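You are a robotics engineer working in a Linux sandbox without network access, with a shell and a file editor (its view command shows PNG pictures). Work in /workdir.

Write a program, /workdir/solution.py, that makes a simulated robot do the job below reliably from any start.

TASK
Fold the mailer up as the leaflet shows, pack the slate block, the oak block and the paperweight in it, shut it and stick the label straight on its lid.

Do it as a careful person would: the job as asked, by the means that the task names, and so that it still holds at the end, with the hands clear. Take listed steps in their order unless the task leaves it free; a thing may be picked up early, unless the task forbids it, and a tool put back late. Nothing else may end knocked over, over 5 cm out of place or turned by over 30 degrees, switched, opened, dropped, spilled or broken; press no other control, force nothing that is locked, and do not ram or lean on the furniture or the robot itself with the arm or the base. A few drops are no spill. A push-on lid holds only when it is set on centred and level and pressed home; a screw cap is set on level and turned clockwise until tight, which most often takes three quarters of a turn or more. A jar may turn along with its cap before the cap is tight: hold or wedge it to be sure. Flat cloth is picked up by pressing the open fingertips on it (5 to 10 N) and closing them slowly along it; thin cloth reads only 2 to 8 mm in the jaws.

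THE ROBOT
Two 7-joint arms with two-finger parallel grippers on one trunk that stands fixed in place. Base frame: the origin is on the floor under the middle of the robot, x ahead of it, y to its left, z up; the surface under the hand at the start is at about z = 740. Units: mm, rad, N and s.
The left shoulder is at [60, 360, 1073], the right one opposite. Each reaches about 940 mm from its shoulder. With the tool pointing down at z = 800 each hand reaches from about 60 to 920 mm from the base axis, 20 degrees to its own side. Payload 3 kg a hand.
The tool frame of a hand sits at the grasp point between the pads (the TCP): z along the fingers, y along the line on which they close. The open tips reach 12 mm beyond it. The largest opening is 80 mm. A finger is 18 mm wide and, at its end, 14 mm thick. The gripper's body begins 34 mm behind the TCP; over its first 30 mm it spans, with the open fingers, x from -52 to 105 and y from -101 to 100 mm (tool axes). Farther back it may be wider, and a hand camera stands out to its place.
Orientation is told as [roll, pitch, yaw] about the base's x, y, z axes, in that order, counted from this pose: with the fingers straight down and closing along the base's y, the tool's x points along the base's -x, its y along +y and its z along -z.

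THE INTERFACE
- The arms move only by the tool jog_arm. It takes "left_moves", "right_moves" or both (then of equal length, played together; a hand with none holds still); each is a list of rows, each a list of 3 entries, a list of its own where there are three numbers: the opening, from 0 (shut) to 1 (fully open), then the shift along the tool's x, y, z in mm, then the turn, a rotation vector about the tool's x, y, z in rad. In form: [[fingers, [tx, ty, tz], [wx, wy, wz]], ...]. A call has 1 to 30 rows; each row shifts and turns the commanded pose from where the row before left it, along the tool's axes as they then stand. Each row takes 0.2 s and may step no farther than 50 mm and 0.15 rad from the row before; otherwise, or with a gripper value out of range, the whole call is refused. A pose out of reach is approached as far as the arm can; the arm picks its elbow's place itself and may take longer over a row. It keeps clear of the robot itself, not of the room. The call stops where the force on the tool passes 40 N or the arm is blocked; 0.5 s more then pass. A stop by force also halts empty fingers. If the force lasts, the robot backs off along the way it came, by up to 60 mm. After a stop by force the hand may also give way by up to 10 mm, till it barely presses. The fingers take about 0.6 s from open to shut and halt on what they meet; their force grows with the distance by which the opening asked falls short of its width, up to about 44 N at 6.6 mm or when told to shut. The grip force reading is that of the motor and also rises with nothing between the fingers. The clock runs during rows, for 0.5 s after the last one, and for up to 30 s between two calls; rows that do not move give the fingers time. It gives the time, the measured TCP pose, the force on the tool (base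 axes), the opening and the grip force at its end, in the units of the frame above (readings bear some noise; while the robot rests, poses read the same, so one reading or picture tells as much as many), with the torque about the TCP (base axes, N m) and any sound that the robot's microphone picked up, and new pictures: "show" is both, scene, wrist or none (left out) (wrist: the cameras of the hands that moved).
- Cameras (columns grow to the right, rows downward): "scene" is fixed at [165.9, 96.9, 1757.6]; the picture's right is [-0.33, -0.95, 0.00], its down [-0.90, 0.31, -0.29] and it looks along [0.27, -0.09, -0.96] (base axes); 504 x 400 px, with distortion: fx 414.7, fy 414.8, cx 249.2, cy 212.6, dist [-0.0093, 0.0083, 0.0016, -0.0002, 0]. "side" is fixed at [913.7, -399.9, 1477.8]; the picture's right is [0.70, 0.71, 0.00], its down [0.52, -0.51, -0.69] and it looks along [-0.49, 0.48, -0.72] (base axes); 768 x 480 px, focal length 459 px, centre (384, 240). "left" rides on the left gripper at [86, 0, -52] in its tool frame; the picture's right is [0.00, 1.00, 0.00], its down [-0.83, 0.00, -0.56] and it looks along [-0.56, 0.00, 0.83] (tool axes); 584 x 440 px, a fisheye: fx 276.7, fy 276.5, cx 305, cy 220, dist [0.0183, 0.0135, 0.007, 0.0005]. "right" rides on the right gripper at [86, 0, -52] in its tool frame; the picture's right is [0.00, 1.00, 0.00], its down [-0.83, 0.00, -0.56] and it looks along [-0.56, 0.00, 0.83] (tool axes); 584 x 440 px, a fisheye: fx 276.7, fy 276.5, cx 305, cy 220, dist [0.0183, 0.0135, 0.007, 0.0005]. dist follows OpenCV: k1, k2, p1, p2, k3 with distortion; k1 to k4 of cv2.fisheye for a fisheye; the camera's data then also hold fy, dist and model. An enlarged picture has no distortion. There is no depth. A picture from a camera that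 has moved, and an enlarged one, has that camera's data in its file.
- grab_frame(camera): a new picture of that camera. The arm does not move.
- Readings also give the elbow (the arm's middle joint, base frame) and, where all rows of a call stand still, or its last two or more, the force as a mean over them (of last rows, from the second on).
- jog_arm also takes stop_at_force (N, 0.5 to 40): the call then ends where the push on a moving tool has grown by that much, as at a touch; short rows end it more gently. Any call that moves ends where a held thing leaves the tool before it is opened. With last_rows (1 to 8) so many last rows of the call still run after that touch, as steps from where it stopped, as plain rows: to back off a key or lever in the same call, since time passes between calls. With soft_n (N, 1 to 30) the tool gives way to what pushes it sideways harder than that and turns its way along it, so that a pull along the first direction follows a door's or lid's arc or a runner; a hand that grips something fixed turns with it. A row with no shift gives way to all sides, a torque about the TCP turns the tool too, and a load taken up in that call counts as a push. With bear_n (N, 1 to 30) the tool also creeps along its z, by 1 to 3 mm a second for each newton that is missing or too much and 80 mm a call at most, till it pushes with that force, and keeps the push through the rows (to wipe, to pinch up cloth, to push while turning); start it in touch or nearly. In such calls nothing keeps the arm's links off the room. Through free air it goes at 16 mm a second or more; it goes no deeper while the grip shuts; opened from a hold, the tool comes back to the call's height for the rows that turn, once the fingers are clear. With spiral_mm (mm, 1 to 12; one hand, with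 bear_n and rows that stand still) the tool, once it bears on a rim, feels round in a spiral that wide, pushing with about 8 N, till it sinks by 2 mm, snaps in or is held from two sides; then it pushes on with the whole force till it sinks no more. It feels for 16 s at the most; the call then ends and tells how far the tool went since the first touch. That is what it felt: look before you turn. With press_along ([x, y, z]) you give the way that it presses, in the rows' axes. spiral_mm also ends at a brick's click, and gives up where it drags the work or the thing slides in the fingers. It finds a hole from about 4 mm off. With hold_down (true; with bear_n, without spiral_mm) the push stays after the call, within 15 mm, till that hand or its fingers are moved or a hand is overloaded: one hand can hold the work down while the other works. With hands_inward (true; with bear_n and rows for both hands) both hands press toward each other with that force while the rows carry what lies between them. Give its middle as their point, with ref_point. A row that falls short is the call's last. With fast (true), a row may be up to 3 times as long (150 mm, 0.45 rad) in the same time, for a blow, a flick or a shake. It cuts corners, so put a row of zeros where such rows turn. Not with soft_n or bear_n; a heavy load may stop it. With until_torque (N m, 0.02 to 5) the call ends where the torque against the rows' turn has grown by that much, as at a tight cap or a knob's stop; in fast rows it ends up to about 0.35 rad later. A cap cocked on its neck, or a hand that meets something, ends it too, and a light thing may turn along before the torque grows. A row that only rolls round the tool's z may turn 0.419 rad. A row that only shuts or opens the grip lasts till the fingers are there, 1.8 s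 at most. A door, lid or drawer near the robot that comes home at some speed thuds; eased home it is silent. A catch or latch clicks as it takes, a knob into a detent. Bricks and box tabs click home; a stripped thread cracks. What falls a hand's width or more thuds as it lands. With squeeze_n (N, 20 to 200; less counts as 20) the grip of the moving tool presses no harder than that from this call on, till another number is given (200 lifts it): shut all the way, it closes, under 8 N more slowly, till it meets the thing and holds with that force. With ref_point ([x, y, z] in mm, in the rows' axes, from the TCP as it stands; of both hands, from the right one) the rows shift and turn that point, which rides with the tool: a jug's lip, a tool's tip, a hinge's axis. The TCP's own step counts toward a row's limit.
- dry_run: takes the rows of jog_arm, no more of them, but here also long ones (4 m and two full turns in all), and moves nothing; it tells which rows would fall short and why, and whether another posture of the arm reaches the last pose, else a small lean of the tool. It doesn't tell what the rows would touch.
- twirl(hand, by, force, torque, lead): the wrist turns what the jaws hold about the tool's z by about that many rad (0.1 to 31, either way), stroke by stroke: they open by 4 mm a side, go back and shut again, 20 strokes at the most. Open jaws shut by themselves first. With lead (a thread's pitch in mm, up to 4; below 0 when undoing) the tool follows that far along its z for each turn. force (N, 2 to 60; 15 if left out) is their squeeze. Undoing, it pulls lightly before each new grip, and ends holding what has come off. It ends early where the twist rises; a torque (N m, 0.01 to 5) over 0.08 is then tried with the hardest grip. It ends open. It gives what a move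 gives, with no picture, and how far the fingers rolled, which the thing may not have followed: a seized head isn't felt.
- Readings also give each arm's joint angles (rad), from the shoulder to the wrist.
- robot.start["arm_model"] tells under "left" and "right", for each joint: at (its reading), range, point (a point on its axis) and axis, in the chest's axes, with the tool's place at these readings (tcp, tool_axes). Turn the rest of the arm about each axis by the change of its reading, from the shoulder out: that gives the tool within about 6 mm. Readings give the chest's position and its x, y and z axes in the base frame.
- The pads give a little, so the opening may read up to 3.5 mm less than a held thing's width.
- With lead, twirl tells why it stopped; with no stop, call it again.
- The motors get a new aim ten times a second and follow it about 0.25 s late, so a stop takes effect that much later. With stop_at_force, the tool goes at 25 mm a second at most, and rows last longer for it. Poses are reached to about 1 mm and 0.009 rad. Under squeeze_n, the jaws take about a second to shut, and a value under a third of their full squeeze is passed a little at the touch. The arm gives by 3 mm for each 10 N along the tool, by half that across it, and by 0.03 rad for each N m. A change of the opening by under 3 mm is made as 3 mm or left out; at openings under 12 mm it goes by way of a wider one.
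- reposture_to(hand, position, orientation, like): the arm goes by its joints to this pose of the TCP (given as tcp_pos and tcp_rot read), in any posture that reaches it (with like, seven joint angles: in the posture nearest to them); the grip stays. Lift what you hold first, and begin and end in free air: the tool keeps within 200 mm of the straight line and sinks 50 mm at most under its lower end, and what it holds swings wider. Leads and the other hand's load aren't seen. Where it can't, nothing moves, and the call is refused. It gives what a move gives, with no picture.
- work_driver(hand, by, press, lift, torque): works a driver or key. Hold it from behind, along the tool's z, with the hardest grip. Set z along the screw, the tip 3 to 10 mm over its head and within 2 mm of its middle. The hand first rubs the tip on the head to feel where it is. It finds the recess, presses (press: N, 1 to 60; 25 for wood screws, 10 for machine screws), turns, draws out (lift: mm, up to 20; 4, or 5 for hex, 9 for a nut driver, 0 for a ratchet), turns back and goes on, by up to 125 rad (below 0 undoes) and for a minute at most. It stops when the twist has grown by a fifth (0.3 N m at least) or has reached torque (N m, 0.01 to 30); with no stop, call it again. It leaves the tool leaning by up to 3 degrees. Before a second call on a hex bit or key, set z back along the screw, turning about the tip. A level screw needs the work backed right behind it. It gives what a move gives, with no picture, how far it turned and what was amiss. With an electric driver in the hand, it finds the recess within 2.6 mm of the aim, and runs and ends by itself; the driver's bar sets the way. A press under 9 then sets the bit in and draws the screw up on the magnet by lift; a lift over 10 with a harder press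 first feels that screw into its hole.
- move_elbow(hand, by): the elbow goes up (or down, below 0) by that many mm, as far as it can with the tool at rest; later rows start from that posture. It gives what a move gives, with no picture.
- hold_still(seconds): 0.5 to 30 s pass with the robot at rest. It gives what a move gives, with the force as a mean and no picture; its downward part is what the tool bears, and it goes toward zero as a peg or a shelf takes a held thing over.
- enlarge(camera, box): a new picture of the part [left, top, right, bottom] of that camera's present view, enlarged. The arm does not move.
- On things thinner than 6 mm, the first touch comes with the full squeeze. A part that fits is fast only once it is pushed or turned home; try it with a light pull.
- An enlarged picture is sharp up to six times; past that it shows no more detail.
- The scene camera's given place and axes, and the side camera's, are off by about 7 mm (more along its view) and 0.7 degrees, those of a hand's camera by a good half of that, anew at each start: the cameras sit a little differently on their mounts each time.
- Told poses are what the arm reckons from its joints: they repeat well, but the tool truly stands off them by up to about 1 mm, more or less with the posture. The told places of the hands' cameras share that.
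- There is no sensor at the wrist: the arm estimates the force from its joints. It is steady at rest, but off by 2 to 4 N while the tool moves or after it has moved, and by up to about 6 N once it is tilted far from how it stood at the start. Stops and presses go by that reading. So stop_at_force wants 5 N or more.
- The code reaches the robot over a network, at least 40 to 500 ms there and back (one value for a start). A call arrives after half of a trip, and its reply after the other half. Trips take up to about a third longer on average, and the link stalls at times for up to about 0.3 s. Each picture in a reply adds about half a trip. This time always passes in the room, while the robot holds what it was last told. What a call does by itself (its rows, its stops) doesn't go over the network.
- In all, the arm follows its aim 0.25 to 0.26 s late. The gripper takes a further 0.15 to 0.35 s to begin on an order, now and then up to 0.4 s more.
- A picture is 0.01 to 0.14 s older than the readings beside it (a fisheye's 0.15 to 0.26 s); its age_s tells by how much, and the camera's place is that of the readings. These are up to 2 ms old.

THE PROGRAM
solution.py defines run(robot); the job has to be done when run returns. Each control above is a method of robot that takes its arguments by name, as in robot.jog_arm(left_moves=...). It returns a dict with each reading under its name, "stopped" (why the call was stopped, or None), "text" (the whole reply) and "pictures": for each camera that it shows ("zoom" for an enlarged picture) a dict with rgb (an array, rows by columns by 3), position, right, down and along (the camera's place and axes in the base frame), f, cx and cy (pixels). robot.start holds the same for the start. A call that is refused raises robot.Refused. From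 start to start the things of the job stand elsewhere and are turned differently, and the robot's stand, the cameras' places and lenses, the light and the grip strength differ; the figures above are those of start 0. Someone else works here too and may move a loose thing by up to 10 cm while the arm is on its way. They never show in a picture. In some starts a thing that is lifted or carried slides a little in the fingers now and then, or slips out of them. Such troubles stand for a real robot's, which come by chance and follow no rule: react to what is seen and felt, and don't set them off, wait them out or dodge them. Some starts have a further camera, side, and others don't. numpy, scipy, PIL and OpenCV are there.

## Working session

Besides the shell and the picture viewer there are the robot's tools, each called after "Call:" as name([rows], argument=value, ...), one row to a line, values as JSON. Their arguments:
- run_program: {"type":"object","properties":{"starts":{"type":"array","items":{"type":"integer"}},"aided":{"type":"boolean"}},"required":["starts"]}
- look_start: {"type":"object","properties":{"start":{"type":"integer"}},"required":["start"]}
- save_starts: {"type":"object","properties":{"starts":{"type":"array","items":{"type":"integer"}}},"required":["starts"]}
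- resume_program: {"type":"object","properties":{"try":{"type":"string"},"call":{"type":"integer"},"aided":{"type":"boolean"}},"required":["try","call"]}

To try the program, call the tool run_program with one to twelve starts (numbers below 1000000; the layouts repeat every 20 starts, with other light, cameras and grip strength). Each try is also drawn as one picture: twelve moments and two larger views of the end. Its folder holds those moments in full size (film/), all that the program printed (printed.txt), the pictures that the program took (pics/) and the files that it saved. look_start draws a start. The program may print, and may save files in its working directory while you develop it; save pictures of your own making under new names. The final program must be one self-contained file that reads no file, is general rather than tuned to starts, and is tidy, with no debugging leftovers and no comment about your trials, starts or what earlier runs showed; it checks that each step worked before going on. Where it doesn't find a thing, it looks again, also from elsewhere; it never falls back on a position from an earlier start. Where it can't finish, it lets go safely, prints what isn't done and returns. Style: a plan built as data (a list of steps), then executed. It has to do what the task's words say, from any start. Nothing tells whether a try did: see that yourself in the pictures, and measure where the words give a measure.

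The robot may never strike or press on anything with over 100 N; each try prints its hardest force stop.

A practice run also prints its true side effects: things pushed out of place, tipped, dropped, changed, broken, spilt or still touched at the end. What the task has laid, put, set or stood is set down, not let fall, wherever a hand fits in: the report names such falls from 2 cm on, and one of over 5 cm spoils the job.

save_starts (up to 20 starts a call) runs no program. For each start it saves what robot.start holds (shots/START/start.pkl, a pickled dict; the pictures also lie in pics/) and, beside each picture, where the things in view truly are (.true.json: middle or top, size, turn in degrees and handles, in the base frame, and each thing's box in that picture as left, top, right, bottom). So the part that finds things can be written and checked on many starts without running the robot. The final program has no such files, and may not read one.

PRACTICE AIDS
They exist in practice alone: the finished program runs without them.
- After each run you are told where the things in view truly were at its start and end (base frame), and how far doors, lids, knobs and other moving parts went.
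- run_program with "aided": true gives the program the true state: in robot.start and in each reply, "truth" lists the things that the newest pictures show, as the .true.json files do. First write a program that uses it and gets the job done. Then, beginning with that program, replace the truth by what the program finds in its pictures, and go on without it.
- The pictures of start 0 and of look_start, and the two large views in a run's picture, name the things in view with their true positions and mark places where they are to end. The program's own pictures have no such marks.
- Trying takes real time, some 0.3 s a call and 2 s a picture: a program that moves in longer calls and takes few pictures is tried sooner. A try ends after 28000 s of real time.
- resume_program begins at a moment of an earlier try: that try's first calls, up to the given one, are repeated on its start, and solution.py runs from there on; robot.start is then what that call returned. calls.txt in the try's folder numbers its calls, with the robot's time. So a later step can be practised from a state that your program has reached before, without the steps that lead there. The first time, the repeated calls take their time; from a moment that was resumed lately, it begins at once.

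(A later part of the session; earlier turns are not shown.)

```bash
cd /workdir; cat src/10_geo.py src/20_steps.py src/60_job.py
```

```text
from collections import Counter, namedtuple
from contextlib import suppress
from copy import copy
from dataclasses import dataclass, replace
from functools import partial
from itertools import product

import cv2
import numpy as np
from scipy.optimize import least_squares
from scipy.spatial import cKDTree
from scipy.spatial.transform import Rotation

X, Y, Z = np.eye(3)
HANDS = ('left', 'right')
TABLE = 740.
FULL = 80.                      # the jaws' largest opening
DOWN = np.diag([-1., 1., -1.])  # the tool's axes at zero roll, pitch and yaw


class Setback(Exception):
    """A step did not do what it was meant to do."""


class Mishap(Setback):
    """A setback that says nothing against the way that was tried: a thing slipped or was moved."""


# ================================================================ geometry
# Lengths are in mm and angles in degrees. A pose is (position, tool axes, opening of the jaws).

def vec(*v):
    return np.array(v, float)


def unit(v):
    return np.asarray(v, float) / np.linalg.norm(v)


def cross_matrix(v):
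    return np.array([[0, -v[2], v[1]], [v[2], 0, -v[0]], [-v[1], v[0], 0]])


def rot(axis, degrees):
    K, angle = cross_matrix(unit(axis)), np.radians(degrees)
    return np.eye(3) + np.sin(angle) * K + (1 - np.cos(angle)) * K @ K


def wrapped(angle, period=360):
    return (angle + period / 2) % period - period / 2


def level_grid(xs, ys, z):
    return np.stack(np.broadcast_arrays(xs[:, None], ys[None], np.float64(TABLE + z)), -1)


def attitude(camera, lean=0., towards=0.):
    """Tool axes of a hand that points down with its camera at the bearing `camera`, and then has
    its wrist leant by `lean` towards the bearing `towards` (counted from x to y)."""
    return rot(rot(Z, towards) @ Y, lean) @ rot(Z, camera + 180) @ DOWN


def shifted(pose, x=0., y=0., z=0.):
    return pose[0] + vec(x, y, z), pose[1], pose[2]


def backed(pose, distance):
    return pose[0] - distance * pose[1][:, 2], pose[1], pose[2]


def opened(pose, opening):
    return pose[0], pose[1], opening


def twist(start, goal):
    return Rotation.from_matrix(start[1].T @ goal[1]).as_rotvec()


def part_way(start, goal, share):
    return start[0] + share * (goal[0] - start[0]), start[1] @ Rotation.from_rotvec(share * twist(start, goal)).as_matrix(), goal[2]


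def mirrored(pose):
    return pose[0] * (-1, 1, 1), np.diag([-1, 1, 1]) @ pose[1] @ np.diag([1, -1, 1]), pose[2]


class Place:
    """Where a thing stands on the table. With side = -1, poses in its frame are mirrored in x."""

    def __init__(self, x, y, yaw, side=1, lean=0):
        self.x, self.y, self.yaw, self.side = x, y, yaw, side
        self.origin, self.axes = vec(x, y, TABLE), rot(Z, yaw) @ rot(X, -lean) * (side, 1, 1)

    def seen_from(self, side):
        return Place(self.x, self.y, self.yaw, side)

    def points(self, local):
        return self.origin + np.asarray(local) @ self.axes.T

    def local(self, points):
        return (np.asarray(points) - self.origin) @ self.axes

    def pose(self, local):
        return self.points(local[0]), self.axes @ local[1] * (1, self.side, 1), local[2]

    def local_pose(self, pose):
        return self.local(pose[0]), self.axes.T @ pose[1] * (1, self.side, 1), pose[2]

    def towards(self, other, share):
        return Place(self.x + share * (other.x - self.x), self.y + share * (other.y - self.y),
                     self.yaw + share * self.turn_to(other), self.side)

    def distance(self, other):
        return np.hypot(other.x - self.x, other.y - self.y)

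    def turn_to(self, other, period=360):
        return wrapped(other.yaw - self.yaw, period)


BASE = Place(0, 0, 0)


# ---------------------------------------------------------------- the fingers

def finger_towards(R, direction):
    return 1 if R[:, 1] @ direction > 0 else -1


def support(R, points, push):
    """How far ahead, along `push`, the foremost of these points of the tool lies."""
    return (np.array(points, float) @ R.T @ push).max() * push


def tip_at(point, push, R, opening=0., finger=0):
    """The pose whose fingertip (+1 or -1; 0 for both) pushes on a face at `point`."""
    ys = (finger * opening / 2, finger * (opening / 2 + 14)) if finger else (-opening / 2 - 14, opening / 2 + 14)
    corners = np.array([(x, y, 12.) for x in (-8.7, 8.7) for y in ys])
    middle = corners.mean(0)
    return point - support(R, corners - middle, push) - R @ middle, R, opening


# ---------------------------------------------------------------- the mailer
# Its frame: x along the long walls, y towards the lid, z up from the table.

BOARD = 3.
FRONT_EDGE, LID_EDGE, TUCK_EDGE, FLAP_EDGE = -118.3, 218., 280., 232.5


def make_panels():
    """name: (parent, a point on the crease, the crease's axis, the outline on the flat blank)"""
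    def whole(*half):
        return list(half) + [(-x, y) for x, y in half[::-1]]

    panels = {
        'floor': (None, (0, 0), X, whole((93.3, -51.5), (93.3, 51.5))),
        'front': ('floor', (0, -51.5), -X, whole((90, -51.5), (90, -118.3), (11, -118.3), (9, -112.5), (4, -108.3))),
        'back': ('floor', (0, 51.5), X, whole((90, 51.5), (90, 118.3))),
        'lid': ('back', (0, 118.3), X, whole((82, 118.3), (82, 218))),
        'tuck': ('lid', (0, 218), X, whole((77.5, 218), (77.5, 260), (74, 270), (62, 279), (53, 280))),
    }
    ear = [(90, 54.7), (132.5, 54.7), (137.5, 59.5), (137.5, 100), (112, 115), (90, 115.5)]
    wing = [(82, 121), (96, 126), (108, 132), (119, 141), (130, 153), (140, 165.5), (140, 192), (82, 213)]
    for s in (1, -1):
        for name, parent, crease, outline in (
                ('front ear', 'front', 90, [(x, -y) for x, y in ear]),
                ('back ear', 'back', 90, ear),
                ('outer', 'floor', 93.3, [(93.3, -53), (160.3, -53), (160.3, 53), (93.3, 53)]),
                ('rim', ('outer', s), 160.3, [(160.3, -50), (167.1, -50), (167.1, 50), (160.3, 50)]),
                ('inner', ('rim', s), 167.1, [(167.1, -48.5), (232.5, -45.3), (232.5, 45.3), (167.1, 48.5)]),
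                ('wing', 'lid', 82, wing)):
            panels[name, s] = (parent, (s * crease, 0), -s * Y, [(s * x, y) for x, y in outline])
    return panels


PANELS = make_panels()


def panel_frame(name, angles):
    """(R, t) that takes points of the flat blank on this panel to where they are once folded."""
    parent, point, axis, _ = PANELS[name]
    if parent is None:
        return np.eye(3), np.zeros(3)
    R, t = panel_frame(parent, angles)
    if not angles.get(name):
        return R, t
    turn, pivot = rot(axis, angles[name]), vec(*point, BOARD / 2)
    return R @ turn, t + R @ (pivot - turn @ pivot)


def on_panel(name, angles, x, y, z=0.):
    R, t = panel_frame(name, angles)
    return t + R @ vec(x, y, z)


def panel_normal(name, angles):
    return panel_frame(name, angles)[0][:, 2]


def along_outline(outline, spacing):
    corners = np.array(outline, float)
    return np.vstack([np.linspace(a, b, 1 + int(np.linalg.norm(b - a) / spacing), endpoint=False)
                      for a, b in zip(corners, np.roll(corners, -1, 0))])


def mailer_points(angles):
    """A coarse cloud of points on the mailer, in its own frame."""
    clouds = []
    for name, (_, _, _, outline) in PANELS.items():
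        R, t = panel_frame(name, angles)
        flat = along_outline(outline, 35)
        flat = np.vstack([flat, (flat[::2] + flat.mean(0)) / 2])
        clouds.append(np.c_[flat, np.full(len(flat), BOARD / 2)] @ R.T + t)
    return np.vstack(clouds)


def mirrored_angles(angles, side):
    return {(name[0], name[1] * side) if isinstance(name, tuple) else name: angle for name, angle in angles.items()}


# ---------------------------------------------------------------- the other things

BLOCKS = {'slate block': (70, 34, 16), 'oak block': (56, 44, 16), 'paperweight': (52, 40, 18)}
LABEL_WIDTH, LABEL_LENGTH, FEEDER_TOP = 60., 85., 75.
TABLE_WIDTH, LEAFLET_LEAN = 890., 27.


def rectangle(length, width):
    return np.array([(1, 1), (-1, 1), (-1, -1), (1, -1)]) * (length / 2, width / 2)


def block_box(name, place):
    length, width, height = BLOCKS[name]
    return place, (-length / 2, -width / 2, 0), (length / 2, width / 2, height)


@dataclass
class World:
    """What is known of the table and of the things on it."""
    mailer: Place
    angles: dict        # how far each panel is folded
    blocks: dict        # the places of those that are not yet packed
    feeder: Place       # of the label on it, whose free end points along -y
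    edge: float         # x of the table's near edge
    bench: float        # y of the table's right edge, beside the bench
    leaflet: Place      # of the middle of its foot, in the plane of the leaning sheet
    latched: tuple = ()     # the ends at which a tab has clicked home
    filled: float = 0.      # how much of the mailer's floor is seen to be covered (mm²)
    peeled: tuple = None    # while the label is carried: the hand, and the side and the slew of its grip
    label: Place = None     # once it lies on the lid
    pressed: bool = False   # whether the label has been pressed on

    def folded(self, angles):
        return replace(self, angles={**self.angles, **angles})

    def with_latched(self, end):
        square = {(panel, end): 90 for panel in ('front ear', 'back ear', 'outer', 'rim', 'inner')}
        return replace(self.folded({**square, 'front': 89, 'back': 89}), latched=tuple({*self.latched, end}))

    def locked(self, end):
        return end in self.latched and self.angles['outer', end] > 75

    def is_fast(self, hinge):
        """Whether a locked side wall holds this hinge."""
        if isinstance(hinge, tuple):
            return hinge[0] != 'wing' and hinge[1] in self.latched
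        return hinge in ('front', 'back') and bool(self.latched)

    def carries_label(self, hand):
        return bool(self.peeled) and self.peeled[0] == hand

    def is_in_mailer(self, place):
        return len(self.latched) == 2 and (abs(self.mailer.local(place.origin)[:2]) < (90, 50)).all()

    def fixtures(self):
        """Boxes round the wall, the bench and what stands on it, the leaflet, the feeder, the robot's stand and its mast."""
        far = 2000
        return [(BASE, (-far, self.bench + TABLE_WIDTH, -far), (far, far, far)),
                (BASE, (self.edge - 20, -far, -far), (far, self.bench - 22, 125)),
                (BASE, (self.edge + 380, -far, 0), (far, self.bench - 30, 240)),
                (self.leaflet, (-235, -12, 0), (235, 200, 315)),
                (self.feeder, (-60, -18, 0), (60, 100, FEEDER_TOP)),
                (BASE, (-far, -far, -far), (165, far, 15)),
                (BASE, (-190, -20, -far), (-150, 20, far))]


# ================================================================ the steps that plans are made of

Within = namedtuple('Within', 'place')              # the poses of the next steps are in this frame
Aloof = namedtuple('Aloof', 'place load')           # the same, while the hands and their load (balls) keep off the mailer
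Reach = namedtuple('Reach', 'hand pose height')     # up to that height, across in a chosen posture, and down
Move = namedtuple('Move', 'paths speed options')    # {hand: poses} in step, at `speed` mm a row
Touch = namedtuple('Touch', 'hand pose')            # feels for the height of what lies under the pose
Press = namedtuple('Press', 'hand force')           # after a Touch, pushes with this force vector
Wait = namedtuple('Wait', 'seconds')
Call = namedtuple('Call', 'function')               # function(job) senses, corrects or raises Setback
PutBack = namedtuple('PutBack', 'hand steps')       # from here on, how this hand sets its load down after a setback
Expect = namedtuple('Expect', 'world')              # the work is over, and this is what it should have led to


def move(hand, poses, speed, **options):
    return Move({hand: poses if isinstance(poses, list) else [poses]}, speed, options)


def note(**facts):
    """A step that records something about the world which the pictures would not show."""
    return Call(lambda job: setattr(job, 'world', replace(job.world, **facts)))


def raised_to(pose, height):
    return vec(*pose[0][:2], max(pose[0][2], TABLE + height)), pose[1], pose[2]


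def in_step(now, paths, length, angle):
    """Cuts the paths of one hand or both into rows: a list of {hand: pose}."""
    rows, now = [], {hand: now[hand] for hand in paths}
    for i in range(max(map(len, paths.values()))):
        goals = {hand: path[min(i, len(path) - 1)] for hand, path in paths.items()}
        count = max(max(np.linalg.norm(goal[0] - now[hand][0]) / length, np.linalg.norm(twist(now[hand], goal)) / angle)
                    for hand, goal in goals.items())
        count = max(1, int(np.ceil(count - 1e-6)))
        rows += [{hand: part_way(now[hand], goal, share) for hand, goal in goals.items()} for share in np.arange(1, count + 1) / count]
        now = goals
    return rows


class Rehearsal:
    """Plays steps on the model of the arms. Chooses the posture in which each Reach arrives, and
    tells the least margin (mm) that is then kept to the room, the other arm and the joints' ends."""

    ENOUGH = 45.

    def __init__(self, steps, aims):
        self.frames, self.legs = [dict(aims)], [[hand, None, 0] for hand in HANDS]
        self.loads, place, now = {}, Within(BASE), dict(aims)
        for index, step in enumerate(steps):
            first = len(self.frames)
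            if isinstance(step, (Within, Aloof)):
                place = step
            elif isinstance(step, Move):
                self.play(now, {hand: [place.place.pose(pose) for pose in path] for hand, path in step.paths.items()})
            elif isinstance(step, Touch):
                self.play(now, {step.hand: [place.place.pose(step.pose)]})
            elif isinstance(step, Reach):
                goal = place.place.pose(step.pose)
                self.play(now, {step.hand: [raised_to(now[step.hand], step.height)]})
                self.frames.append(dict(now))
                now[step.hand], first = raised_to(goal, step.height), len(self.frames)
                self.legs.append([step.hand, index, first])
                self.frames.append(dict(now))
                self.play(now, {step.hand: [goal]})
            if isinstance(place, Aloof):
                self.loads.update({id(pose): place.load for frame in self.frames[first:] for pose in frame.values()})
        self.frames.append(dict(now))

    def play(self, now, paths):
        for row in in_step(now, paths, 50, .2):
            now.update(row)
            last = self.frames[-1]
            if any(np.linalg.norm(now[h][0] - last[h][0]) > 22 or abs(now[h][1] - last[h][1]).max() > .1 for h in row):
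                self.frames.append(dict(now))

    def hand_balls(self):
        """Balls that cover all the room which the hands take up on their way, and which of them are to keep off the mailer."""
        poses = {id(pose): pose for hand, index, first in self.legs if index is not None for pose in self.poses_of(hand, first)}
        swept = []
        for key, (p, R, opening) in poses.items():
            balls = np.vstack([*self.loads.get(key, ()), Linkage.HOUSING, Linkage.HAND])
            balls[FINGERS, 1] *= (opening / 2 + 7) / 47
            swept.append(np.c_[p + balls[:, :3] @ R.T, balls[:, 3]])
        return np.vstack(swept), np.repeat([key in self.loads for key in poses], list(map(len, swept)))

    def poses_of(self, hand, first):
        end = min([start for h, _, start in self.legs if h == hand and start > first] + [len(self.frames)])
        return [frame[hand] for frame in self.frames[first:end]]

    @staticmethod
    def own_margin(linkage, q, boxes, cloud, with_hand=False):
        balls = linkage.balls(q.reshape(-1, 7)).reshape(*q.shape[:-1], -1, 4)
        outer = balls[..., FOREARM.start:, :] if with_hand else balls[..., FOREARM, :]
        cramped = (q[..., 3] > 2.65) & (-linkage.handedness * q[..., 4] > 1.1)      # the controller then wants more room
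        wrist = balls[..., FOREARM.stop - 5:, :]
        margins = [200 * linkage.slack(q), clearance(outer, boxes), cloud_clearance(outer, cloud),
                   clearance(balls[..., ELBOW, :], boxes) - 22,     # the controller puts the elbow only roughly where it is asked
                   (outer[..., 2] - outer[..., 3]).min(-1) - TABLE, gap(balls[..., UPPER_ARM, :], wrist) - 20,
                   np.where(cramped, gap(balls[..., PILLAR, :], wrist) - 90, np.inf)]
        return np.min(margins, (0, 1)), balls

    def try_leg(self, linkage, starts, poses, boxes, cloud):
        """The best few of these postures: their margins, and their joints and balls at each pose."""
        q, track, strain, last = starts, [], np.zeros(len(starts)), None
        for pose in poses:
            if pose is not last:
                after, miss = linkage.follow(q, *pose[:2])
                strain = np.maximum(strain, np.maximum(abs(after - q).max(1) / .7, miss / 25))
                q, last = after, pose
                track.append(q)
        margins, balls = self.own_margin(linkage, np.array(track), boxes, cloud)
        agility = linkage.agility(np.vstack(track)).reshape(len(track), -1).min(0)
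        margins = np.min([margins, 80 * (1 - strain), 300 * (agility - .07)], 0)
        times = np.cumsum([a is not b for a, b in zip(poses, [None] + poses)]) - 1
        best = np.argsort(abs(starts - linkage.rest)[:, :6].sum(1) - np.minimum(margins, self.ENOUGH))[:12]
        return margins[best], np.array(track)[times][:, best], balls[times][:, best]

    def choose(self, linkages, joints, boxes, cloud, at_least=-np.inf):
        """Returns the margin, and the posture for each Reach by its place in the list of steps."""
        options, balls = [], {hand: np.zeros((len(self.frames), HAND.start + len(Linkage.HAND), 4)) for hand in HANDS}
        for hand, index, first in self.legs:
            poses, linkage = self.poses_of(hand, first), linkages[hand]
            starts = joints[hand][None] if index is None else linkage.postures(*poses[0][:2], joints[hand])
            if not len(starts):
                return -999., None
            options.append(self.try_leg(linkage, starts, poses, boxes, cloud))
            if index is not None and options[-1][0].max() < at_least:
                return options[-1][0].max(), None
            balls[hand][first:first + len(poses)] = options[-1][2][:, 0]
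        for _ in range(2):
            least, postures, now = np.inf, {}, dict(joints)
            for (hand, index, first), (margins, track, swept) in zip(self.legs, options):
                other = balls[HANDS[hand == 'left']][first:first + len(track), None]
                margins, effort = np.minimum(margins, gap_between_arms(swept, other).min(0) - 15), 0
                if index is not None:
                    way = linkages[hand].way(now[hand], track[0], 10)
                    free, passing = self.own_margin(linkages[hand], way[1:-1], boxes, cloud, with_hand=True)
                    astray = linkages[hand].wander(way)[0]
                    margins = np.min([margins, free, gap(passing, other[:1]).min(0) - 15, (300 - astray) / 2], 0)
                    effort = abs(track[0] - now[hand]).sum(1) + abs(track[0] - linkages[hand].rest)[:, :6].sum(1)
                best = np.argmax(np.minimum(margins, self.ENOUGH) - effort)
                postures[index], now[hand] = track[0, best], track[-1, best]
                balls[hand][first:first + len(track)] = swept[:, best]
                if index is not None or len(track) > 1 and abs(track[-1] - track[0]).max() > .3:
                    least = min(least, margins[best])
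        return least, postures


# ================================================================ carrying plans out

class Job:
    ATTEMPTS = 7

    def __init__(self, robot):
        self.arms = Arms(robot)
        self.linkages = {hand: Linkage(robot.start, hand) for hand in HANDS}
        self.planner, self.eyes = Planner(self.arms, self.linkages), Eyes(self.arms, self.linkages)
        self.world, self.frame, self.posture, self.put_backs, self.missed = None, BASE, None, {}, NOWHERE
        self.offset, self.tare = ({hand: np.zeros(3) for hand in HANDS} for _ in range(2))

    def undone(self):
        return [(stage, task) for stage in JOB for task in stage.tasks if not self.world or not task.done(self.world)]

    def work(self):
        """Looks, does the first task that is not yet done, and looks again, till none is left."""
        self.world, attempts, fewest = self.eyes.survey(self), Counter(), np.inf
        while self.undone():
            before, (stage, task), fewest = self.world, self.undone()[0], min(fewest, len(self.undone()))
            plan = self.planner.next_plan(before, stage)
            if not plan or plan.margin < -30:
                raise Setback(f'found no safe way to {task.name}')
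            attempts[fewest, task.name, plan.name] += 1
            if attempts[fewest, task.name, plan.name] > self.ATTEMPTS:
                raise Setback(f'could not {plan.name}')
            try:
                self.execute(plan.steps, plan.postures)
            except Setback as setback:
                if self.world is not plan.outcome and not isinstance(setback, Mishap):
                    self.planner.distrust(plan, before)
                self.let_go()
            self.go_to_lookouts(self.world)
            self.world = self.eyes.look(self, self.world, before if self.world is plan.outcome else plan.outcome)

    def execute(self, steps, postures=None):
        self.put_backs, self.arms.heard = {}, ''
        for index, step in enumerate(steps):
            self.posture = postures.get(index) if postures else None
            getattr(self, type(step).__name__.lower())(*step)

    def let_go(self):
        """Draws the empty hands back, sets down what the others hold, and draws them back too."""
        def withdraw(hand):
            clear = self.arms.aim[hand]
            if not (self.world and self.world.carries_label(hand)):
                clear = opened(clear, max(clear[2], min(self.arms.width(hand) + 14, FULL)))
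            for pose, speed in ((clear, 5), (backed(clear, 60), 10), (raised_to(backed(clear, 60), HIGH), 25)):
                self.arms.go({hand: [pose]}, speed)

        put_backs = self.put_backs
        for hand in sorted(HANDS, key=self.arms.holds):
            for attempt in range(4):
                with suppress(Setback):
                    if hand in put_backs and self.arms.holds(hand) and attempt < 2:
                        (self.frame, steps), self.offset[hand] = put_backs[hand], np.zeros(3)
                        self.execute(steps)
                    if self.arms.aim[hand][0][2] < TABLE + HIGH - 1:
                        withdraw(hand)
                    break

    def go_to_lookouts(self, world, roll=0):
        """A hand that cannot get to its lookout stays where it is."""
        for hand in HANDS:
            pose, (position, axes, _) = lookout(hand, world.mailer, roll), self.arms.aim[hand]
            if np.linalg.norm(position - BASE.points(pose[0])) > 20 or abs(axes - pose[1]).max() > .3:
                steps = [Within(BASE), Reach(hand, opened(pose, 0) if world.carries_label(hand) else pose, HIGH)]
                postures = Rehearsal(steps, self.arms.aim).choose(self.linkages, self.arms.joints(), world.fixtures(), cKDTree([Z]))[1]
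                with suppress(Setback):
                    self.execute(steps if postures else [], postures)

    # ------------------------------------------------------------ one method for each kind of step

    def within(self, place):
        self.frame = place

    def aloof(self, place, _load):
        self.frame = place

    def reach(self, hand, pose, height):
        goal, now = self.frame.pose(pose), self.arms.aim[hand]
        self.offset[hand] = np.zeros(3)
        if now[0][2] < TABLE + height - 1:
            self.arms.go({hand: [raised_to(now, height)]})
        start = raised_to(now, height), self.arms.joints()[hand]
        stops = [(self.linkages[hand].tool_pose(posture), posture) for posture in self.linkages[hand].stations(start[1], self.posture)]
        for before, stop in zip([start, *stops], [*stops, (raised_to(goal, height), self.posture)]):
            try:
                self.arms.swing(hand, *stop)
            except Setback:
                self.arms.swing(hand, *before)
                raise
        if goal[0][2] < TABLE + height - 1 or abs(goal[2] - now[2]) > 1:
            easing = [shifted(goal, z=z) for z in (60, 35, 15, 0) if z == 0 or goal[0][2] + z < TABLE + height]
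            self.arms.go({hand: [raised_to(goal, height), *easing]})

    def move(self, paths, speed, options=()):
        return self.arms.go({hand: [self.frame.pose(shifted(pose, *self.offset[hand])) for pose in path]
                             for hand, path in paths.items()}, speed, **dict(options))

    def touch(self, hand, pose):
        self.tare[hand] = self.push(hand)
        if not self.move({hand: [shifted(pose, z=-8)]}, 2.5, {'stop_at_force': 5}):
            raise Setback(f'the {hand} hand felt nothing under it')
        self.offset[hand][2] = self.frame.local(self.arms.pose(hand)[0])[2] - pose[0][2]

    def press(self, hand, force):
        for _ in range(4):
            lack = force - (self.push(hand) - self.tare[hand])
            if abs(lack).max() > 2.5:
                step = self.frame.axes @ np.clip(lack / (5, 5, 3), -5, 5)
                self.arms.go({hand: [shifted(self.arms.aim[hand], *step)]}, 2)

    def wait(self, seconds):
        self.arms.call('hold_still', seconds=seconds)

    def call(self, function):
        function(self)

    def putback(self, hand, steps):
        self.put_backs[hand] = self.frame, steps

    def expect(self, world):
        self.world = world

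    # ------------------------------------------------------------ for the steps that sense

    def push(self, hand):
        return self.arms.push(hand) @ self.frame.axes

    def glance_at_block(self, hand, name):
        """Looks at the block from just above it, and aims at where it is now.
        If it was missed from here before and then found in the same place, it is merely hidden from this hand."""
        seen = self.eyes.block_under(hand, name, self.frame) or (self.frame if self.frame.distance(self.missed) < 8 else None)
        self.missed = NOWHERE if seen else self.frame
        self.world = replace(self.world, blocks={**self.world.blocks, name: seen or NOWHERE})
        if not seen or seen.distance(self.frame) > 12 or abs(self.frame.turn_to(seen)) > 12:
            raise Mishap(f'the {name} is not where it was')
        self.frame = seen

    def glance_at_label(self, hand):
        seen = self.eyes.label_under(hand, self.frame)
        if not seen or seen.distance(self.frame) > 20 or abs(self.frame.turn_to(seen)) > 10:
            self.world = replace(self.world, feeder=NOWHERE)
            raise Mishap('the label is not where it was')
        self.frame = seen.seen_from(self.frame.side)

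    def check_feeder(self, hand):
        if self.eyes.label_under(hand, self.frame):
            raise Setback('the label stayed on the feeder')


def run(robot):
    job = Job(robot)
    try:
        job.work()
    except Setback as setback:
        job.let_go()
        print(f'Stopped: {setback}. Not done:', ', '.join(task.name for _, task in job.undone()))
```

```bash
cd /workdir; cat src/15_model.py src/25_arms.py; grep -n "def block_under" -A28 src/35_eyes.py; grep -n "def turned_about" -A6 src/*.py; grep -n "def grip" -A16 src/40_folds.py; cat tmp/mk.py; cat tmp/r1.py
```

```text
# ================================================================ a model of the arms and the room

class Linkage:
    """Kinematics of one arm, for many postures (rows of joint angles) at a time."""

    # Balls that cover the hand, in the tool's frame: x, y, z and radius.
    HAND = np.array([(0, 0, z, 46) for z in (-245, -210, -175, -140)]
                    + [(0, y, -62, 28) for y in np.linspace(-75, 75, 7)]
                    + [(93, 0, -60, 20), (74, 0, -73, 14), (54, 0, -87, 14), (-32, 0, -62, 22)]
                    + [(0, y, z, 14) for y in (-47, 47) for z in (-2, -22)], float)
    HOUSING = np.array([(0, y, -88, 34) for y in (-72, -40, 40, 72)], float)

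    def __init__(self, start, hand):
        model, chest = start['arm_model'][hand], vec(*start['chest position'])
        self.at, self.range = np.array(model['at']), np.array(model['range'])
        self.points = np.array(model['point']) + chest
        self.axes = np.array([unit(axis) for axis in model['axis']])
        self.crosses = [cross_matrix(axis) for axis in self.axes]
        self.tcp, self.tool = np.array(model['tcp']) + chest, np.array(model['tool_axes']).T
        self.handedness = 1 if hand == 'right' else -1
        self.rest = vec(0, -.3, 0, 2.55, 0, .87, 0)
        self.seeds = np.random.default_rng(0).uniform([-2, -1.2, -2.4, 1.2, -2, 0, -3], [2, 1.2, 2.4, 2.8, 2, 2.4, 1.5], (70, 7))

    def forward(self, q):
        R, t = np.tile(np.eye(3), (len(q), 1, 1)), np.zeros((len(q), 3))
        points, axes = np.empty((2, len(q), 7, 3))
        sines, cosines = np.sin(q - self.at)[:, :, None, None], np.cos(q - self.at)[:, :, None, None]
        for i, K in enumerate(self.crosses):
            points[:, i], axes[:, i] = R @ self.points[i] + t, R @ self.axes[i]
            R = R @ (np.eye(3) + sines[:, i] * K + (1 - cosines[:, i]) * (K @ K))
            t = points[:, i] - R @ self.points[i]
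        return R @ self.tcp + t, R @ self.tool, points, axes

    def tool_pose(self, posture):
        tcp, tool = self.forward(posture[None])[:2]
        return tcp[0], tool[0]

    @staticmethod
    def jacobian(tcp, points, axes):
        return np.concatenate([np.cross(axes, tcp[:, None] - points) / 300, axes], 2)

    def agility(self, q):
        """How far the postures are from singular ones, near which the arm may swing unforeseeably."""
        tcp, _, points, axes = self.forward(q)
        J = self.jacobian(tcp, points, axes)
        return np.sqrt(abs(np.linalg.eigvalsh(J.transpose(0, 2, 1) @ J)[:, 0]))

    def follow(self, q, p, R, rounds=2):
        """The postures after the least change that takes the tool to a pose, and how far they miss it."""
        for _ in range(rounds):
            tcp, tool, points, axes = self.forward(q)
            error = np.c_[(p - tcp) / 300, Rotation.from_matrix(R @ tool.transpose(0, 2, 1)).as_rotvec()]
            J = self.jacobian(tcp, points, axes)
            change = (J @ np.linalg.solve(J.transpose(0, 2, 1) @ J + 1e-3 * np.eye(6), error[:, :, None]))[:, :, 0]
            q = q + change / np.maximum(1, abs(change).max(1, keepdims=True) / .5)
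        return q, 300 * np.linalg.norm(error, axis=1)

    def postures(self, p, R, known):
        """Postures of many kinds that reach a pose, the one next to `known` first."""
        q = np.vstack([known, self.rest, self.seeds])
        for _ in range(18):
            q, miss = self.follow(np.clip(q, *self.range.T), p, R, 1)
        found = []
        for candidate in q[(miss < 2) & (self.slack(q) > .05)]:
            if all(abs(candidate - other).max() > .25 for other in found):
                found.append(candidate)
        return np.array(found).reshape(-1, 7)

    def slack(self, q):
        """How far the joints are from their ends, and the elbow from being straight (rad)."""
        return np.minimum(np.minimum(q - self.range[:, 0], self.range[:, 1] - q).min(-1), q[..., 3] - .55)

    def way(self, start, ends, count):
        """Postures on the ways from one to each of several others: straight in the joints, but with the tool kept up."""
        q = np.linspace(start, ends, count).reshape(-1, 7)
        lowest = np.tile(np.minimum(self.forward(ends)[0][:, 2], self.tool_pose(start)[0][2]), count)
        for _ in range(2):
            tcp, _, points, axes = self.forward(q)
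            rise = np.cross(axes, tcp[:, None] - points)[..., 2]
            q = q + rise * (np.maximum(lowest - tcp[:, 2], 0) / (rise ** 2).sum(1))[:, None]
        return q.reshape(count, -1, 7)

    def wander(self, way):
        """How far the tool strays from the straight line on a way through postures, and how far it sinks below its ends."""
        tcps = self.forward(way.reshape(-1, 7))[0].reshape(*way.shape[:-1], 3)
        astray = np.linalg.norm(tcps - np.linspace(tcps[0], tcps[-1], len(tcps)), axis=-1).max(0)
        return astray, np.minimum(tcps[0], tcps[-1])[..., 2] - tcps[..., 2].min(0)

    def stations(self, start, end):
        """Postures on the way between two, so close together that the controller takes no other way."""
        for count in range(1, 7):
            stops = self.way(start, end[None], count + 1)[:, 0]
            astray, sink = self.wander(np.linspace(stops[:-1], stops[1:], 9))
            if astray.max() < 130 and sink.max() < 25 and abs(end - start).max() < 1.3 * count:
                break
        return stops[1:-1]

    def balls(self, q):
        """Balls (x, y, z, radius) that cover the arm: 7 on its pillar and upper arm, 17 on the forearm, then the hand."""
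        tcp, tool, points, axes = self.forward(q)
        shoulder, elbow, wrist, hub = points[:, 1], points[:, 3], points[:, 4], self.handedness * axes[:, 5]
        back = axes[:, 4] * np.sign((axes[:, 4] * (elbow - wrist)).sum(1, keepdims=True))
        rods = [(shoulder - 280 * Z, shoulder, 75, 4), (.7 * shoulder + .3 * points[:, 2], points[:, 2], 62, 3),
                (elbow - 55 * axes[:, 3], elbow + 55 * axes[:, 3], 58, 3), (wrist + 210 * back, elbow, 60, 4),
                (wrist + 90 * hub + 30 * back, wrist + 50 * hub + 200 * back, 36, 5),
                (wrist, wrist + 80 * hub, 52, 3), (wrist, tcp - 207 * tool[:, :, 2], 48, 2)]
        centres = [np.linspace(a, b, count, axis=1) for a, b, _, count in rods]
        centres.append(tcp[:, None] + self.HAND[:, :3] @ tool.transpose(0, 2, 1))
        radii = np.r_[np.repeat([rod[2] for rod in rods], [rod[3] for rod in rods]), self.HAND[:, 3]]
        return np.dstack([np.concatenate(centres, 1), np.broadcast_to(radii, (len(q), len(radii)))])


PILLAR, UPPER_ARM, ELBOW, FOREARM, ARM = slice(0, 4), slice(0, 7), slice(6, 10), slice(7, 24), slice(0, 24)
HAND, FINGERS = slice(24, None), slice(-4, None)


def as_balls(points):
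    return np.c_[points, np.zeros(len(points))]


def gap(a, b):
    """The least gap between two sets of balls, for each posture."""
    a, b = (np.float32(balls - (500, 0, 900, 0)) for balls in (a, b))
    p, q = a[..., :3], np.swapaxes(b[..., :3], -1, -2)
    squares = (p * p).sum(-1, keepdims=True) + (q * q).sum(-2, keepdims=True) - 2 * p @ q
    return (np.sqrt(abs(squares)) - a[..., :, None, 3] - b[..., None, :, 3]).min((-1, -2))


def gap_between_arms(a, b):
    """How near the hands come to each other at the work is settled by the poses, so it counts only high above it."""
    aloft = np.maximum(a[..., FINGERS, 2].mean(-1), b[..., FINGERS, 2].mean(-1)) > TABLE + 290
    hands = np.where(aloft, gap(a[..., HAND, :], b[..., HAND, :]) + 10, np.inf)
    return np.min([gap(a[..., ARM, :], b), gap(a[..., HAND, :], b[..., ARM, :]), hands], 0)


def clearance(balls, boxes):
    """The least gap between balls and upright boxes (place, lower corner, upper corner)."""
    least = np.full(balls.shape[:-2], 999.)
    for place, lower, upper in boxes:
        local = place.local(balls[..., :3])
        beyond = np.maximum(np.subtract(lower, local), local - upper)
        outside = np.linalg.norm(np.maximum(beyond, 0), axis=-1) + np.minimum(beyond.max(-1), 0)
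        least = np.minimum(least, (outside - balls[..., 3]).min(-1))
    return least


def cloud_clearance(balls, cloud):
    gaps = np.full(balls.shape[:-1], 999.)
    near = np.linalg.norm(np.maximum(np.maximum(cloud.mins - balls[..., :3], balls[..., :3] - cloud.maxes), 0), axis=-1) < 130
    gaps[near] = cloud.query(balls[near][:, :3])[0] - balls[near][:, 3]
    return gaps.min(-1)


# ================================================================ moving the arms

class Arms:
    """Moves the hands through poses given in the base frame, and keeps the latest readings."""

    def __init__(self, robot):
        self.robot, self.last = robot, robot.start
        self.aim = {hand: (*self.pose(hand), FULL if self.width(hand) > 78 else self.width(hand)) for hand in HANDS}
        self.heard = ''

    def pose(self, hand):
        return vec(*self.last[hand + '_tcp_pos']), Rotation.from_euler('xyz', self.last[hand + '_tcp_rot']).as_matrix() @ DOWN

    def push(self, hand):
        return -vec(*self.last[hand + '_wrist_force'])

    def width(self, hand):
        return self.last[hand + '_gripper_width']

    def holds(self, hand):
        return self.aim[hand][2] == 0 and self.width(hand) > .8

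    def joints(self):
        return {hand: vec(*self.last[hand + '_joint angles']) for hand in HANDS}

    def call(self, name, **arguments):
        try:
            self.last = {**self.last, **getattr(self.robot, name)(**arguments)}
        except self.robot.Refused as refusal:
            raise Setback(f'{name} was refused: {refusal}')
        self.heard += ' '.join(line for line in self.last['text'].split('\n') if 'heard' in line)

    def take_pose_as_aim(self, *hands):
        for hand in hands:
            self.aim[hand] = (*self.pose(hand), self.aim[hand][2])

    def go(self, paths, speed=45., turn=.145, **options):
        """Plays the paths. Returns whether a touch that was asked for ended them."""
        rows = in_step(self.aim, paths, speed, turn)
        while rows:
            moves = {hand + '_moves': [] for hand in paths}
            for row in rows[:30]:
                for hand, (p, R, opening) in row.items():
                    start, axes, _ = self.aim[hand]
                    moves[hand + '_moves'].append([float(np.clip(opening / FULL, 0, 1)), (axes.T @ (p - start)).tolist(),
                                                   Rotation.from_matrix(axes.T @ R).as_rotvec().tolist()])
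                self.aim.update(row)
            self.call('jog_arm', **moves, **options)
            stop = self.last['stopped']
            if stop or 'out of reach' in self.last['text']:
                self.take_pose_as_aim(*paths)
                if stop and 'as much as was asked' in stop:
                    return True
                if not stop or 'left the tool' not in stop:
                    raise Setback(stop or 'a pose was out of reach')
                if not all(path[-1][2] == 0 for path in paths.values()):
                    return self.go({hand: path[-1:] for hand, path in paths.items()}, speed, turn, **options)
                raise Mishap('the jaws lost what they held')
            rows = rows[30:]
        return False

    def swing(self, hand, pose, posture):
        """Goes by the joints to a pose in free air."""
        angles = Rotation.from_matrix(pose[1] @ DOWN).as_euler('xyz')
        self.call('reposture_to', hand=hand, position=pose[0].tolist(), orientation=angles.tolist(), like=posture.tolist())
        if self.last['stopped'] or np.linalg.norm(self.pose(hand)[0] - pose[0]) > 5:
            self.take_pose_as_aim(hand)
            raise Setback(self.last['stopped'] or 'a pose was not reached')
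        self.aim[hand] = (*pose[:2], self.aim[hand][2])


252:    def block_under(self, hand, name, place):
253-        sureness, seen = block_near(self.views([hand]), name, [place])
254-        return Place(seen.x, seen.y, place.yaw + place.turn_to(seen, 180)) if sureness > SURE else None
255-
256-    def label_end(self, hand, frame, expected, along):
257-        """How far beyond the expected point a label ends that hangs in this direction before the lid; None if there is none."""
258-        view, distances = self.views([hand])[0], np.arange(-32, 20, .5)
259-        points = frame.points(expected + distances[:, None, None] * along + np.arange(-16, 17, 2)[:, None] * X)
260-        green = np.median(view.sample(view.greenness, points), 1)
261-        rises = green[8:] - green[:-8]
262-        near = np.maximum(rises - rises.max() / 2, 0)
263-        return near @ distances[4:-4] / near.sum() if rises.max() > .08 else None
264-
265-    def label_under(self, hand, place):
266-        """The place of the label, if it is on the feeder."""
267-        views = self.views([hand])
268-        body, label = FEEDER.matcher(views), LABEL.matcher(views)
269-        sureness, seen = rigid_fit(LABEL, lambda state: body(state) + 2 * label(state), views, [place], 5)
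270-        return seen if sureness > .35 else None
271-
272-
src/35_eyes.py:49:def turned_about(spot, yaws, middle=(0, 0, 0)):
src/35_eyes.py-50-    """Places, turned in these ways, that put the `middle` of a thing on the spot."""
src/35_eyes.py-51-    return [Place(*(spot - rot(Z, yaw) @ middle)[:2], yaw) for yaw in yaws]
src/35_eyes.py-52-
src/35_eyes.py-53-
src/35_eyes.py-54-def rigid_fit(shape, match, views, places, step):
src/35_eyes.py-55-    """How sure it is that the shape lies near one of these places, and just where."""
7:def grip(hand, pose, least=.8, most=6.):
8-    """Shuts the jaws and makes sure that something of the right thickness is in them."""
9-    def check(job):
10-        if not least <= job.arms.width(hand) <= most:
11-            raise Setback(f'the {hand} jaws shut to {job.arms.width(hand):.0f} mm')
12-    return [move(hand, opened(pose, 0), 10, squeeze_n=200), Call(check)]
13-
14-
15-def bear_down(hand, pose, force, forward=0.):
16-    return [Touch(hand, pose), Press(hand, vec(0, -forward, -force))]
17-
18-
19-def let_up(hand, pose):
20-    return move(hand, shifted(pose, z=14), 4)
21-
22-
23-# ---------------------------------------------------------------- the front wall
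"""python3 tmp/mk.py RUN CALL [snippet]: dev build whose restore(robot) gives a Job with the world saved at that call"""
import sys,os,glob
run,call=sys.argv[1:3]
d=glob.glob(f'/workdir/runs/{run}*')[0]
s=f"\nSAVED = pickle.loads({open(f'{d}/w{call}.pkl','rb').read()!r})\n"+f'''
def restore(robot):
    job = Job(robot); LOUD[0] = True; CALLS[0] = {call}
    job.world = unplain(SAVED['world']); job.eyes.errors.update(SAVED['errors']); job.eyes.survey = lambda j: j.world
    return job
def do(job, steps, after=None):
    t = Task('t', None, lambda world: steps, [{{}}], replace); p = _rehearse(job.planner, job.world, t, {{}}, -300); say('margin', p.margin)
    for i, step in enumerate(steps):
        job.posture = p.postures.get(i); STEP[0] = f'{{i}}{{type(step).__name__[0]}}'
        getattr(job, type(step).__name__.lower())(*step)
        if after: after(i, step)
def run(robot):
    job = restore(robot)
    if 'STOP' in globals():
        undone = job.undone
        job.undone = lambda: [u for u in undone()] if any(t.name == STOP for _, t in undone()) else []
    try: job.work()
    except Setback as e: say('STOPPED', e)
'''
s+=''.join(open(f).read() if os.path.exists(f) else f+'\n' for f in sys.argv[3:])
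open('/workdir/tmp/_snip.py','w').write(s); os.system('/workdir/dev.sh tmp/_snip.py')
"""replay of planning from a saved world on the kinematic stand-in: python3 tmp/r1.py RUN CALL LAYOUT"""
import sys
ARGS = sys.argv[1:]; __name__ = 'x'
exec(open('/workdir/tmp/fake3.py').read())
d = glob.glob(f'/workdir/runs/{ARGS[0]}*')[0]; N = int(ARGS[2]); LOG = open('/workdir/tmp/r1.log', 'w')
W = unplain(pickle.load(open(f'{d}/w{ARGS[1]}.pkl', 'rb'))['world'])
world_of = lambda n: W
print('edge', W.edge, 'bench', W.bench, 'leaflet', pl(W.leaflet), 'feeder', pl(W.feeder), {n: pl(p) for n, p in W.blocks.items()})
_park = Planner.parking
def parking(self, world, name, needed, wanted):
    print('   parking', name, pl(world.blocks[name]), 'chosen', {k: (pl(v[0]), v[1]) for k, v in self.chosen.items()}); return _park(self, world, name, needed, wanted)
Planner.parking = parking
if len(ARGS) > 3: exec(ARGS[3])
run(Fake(N))
```

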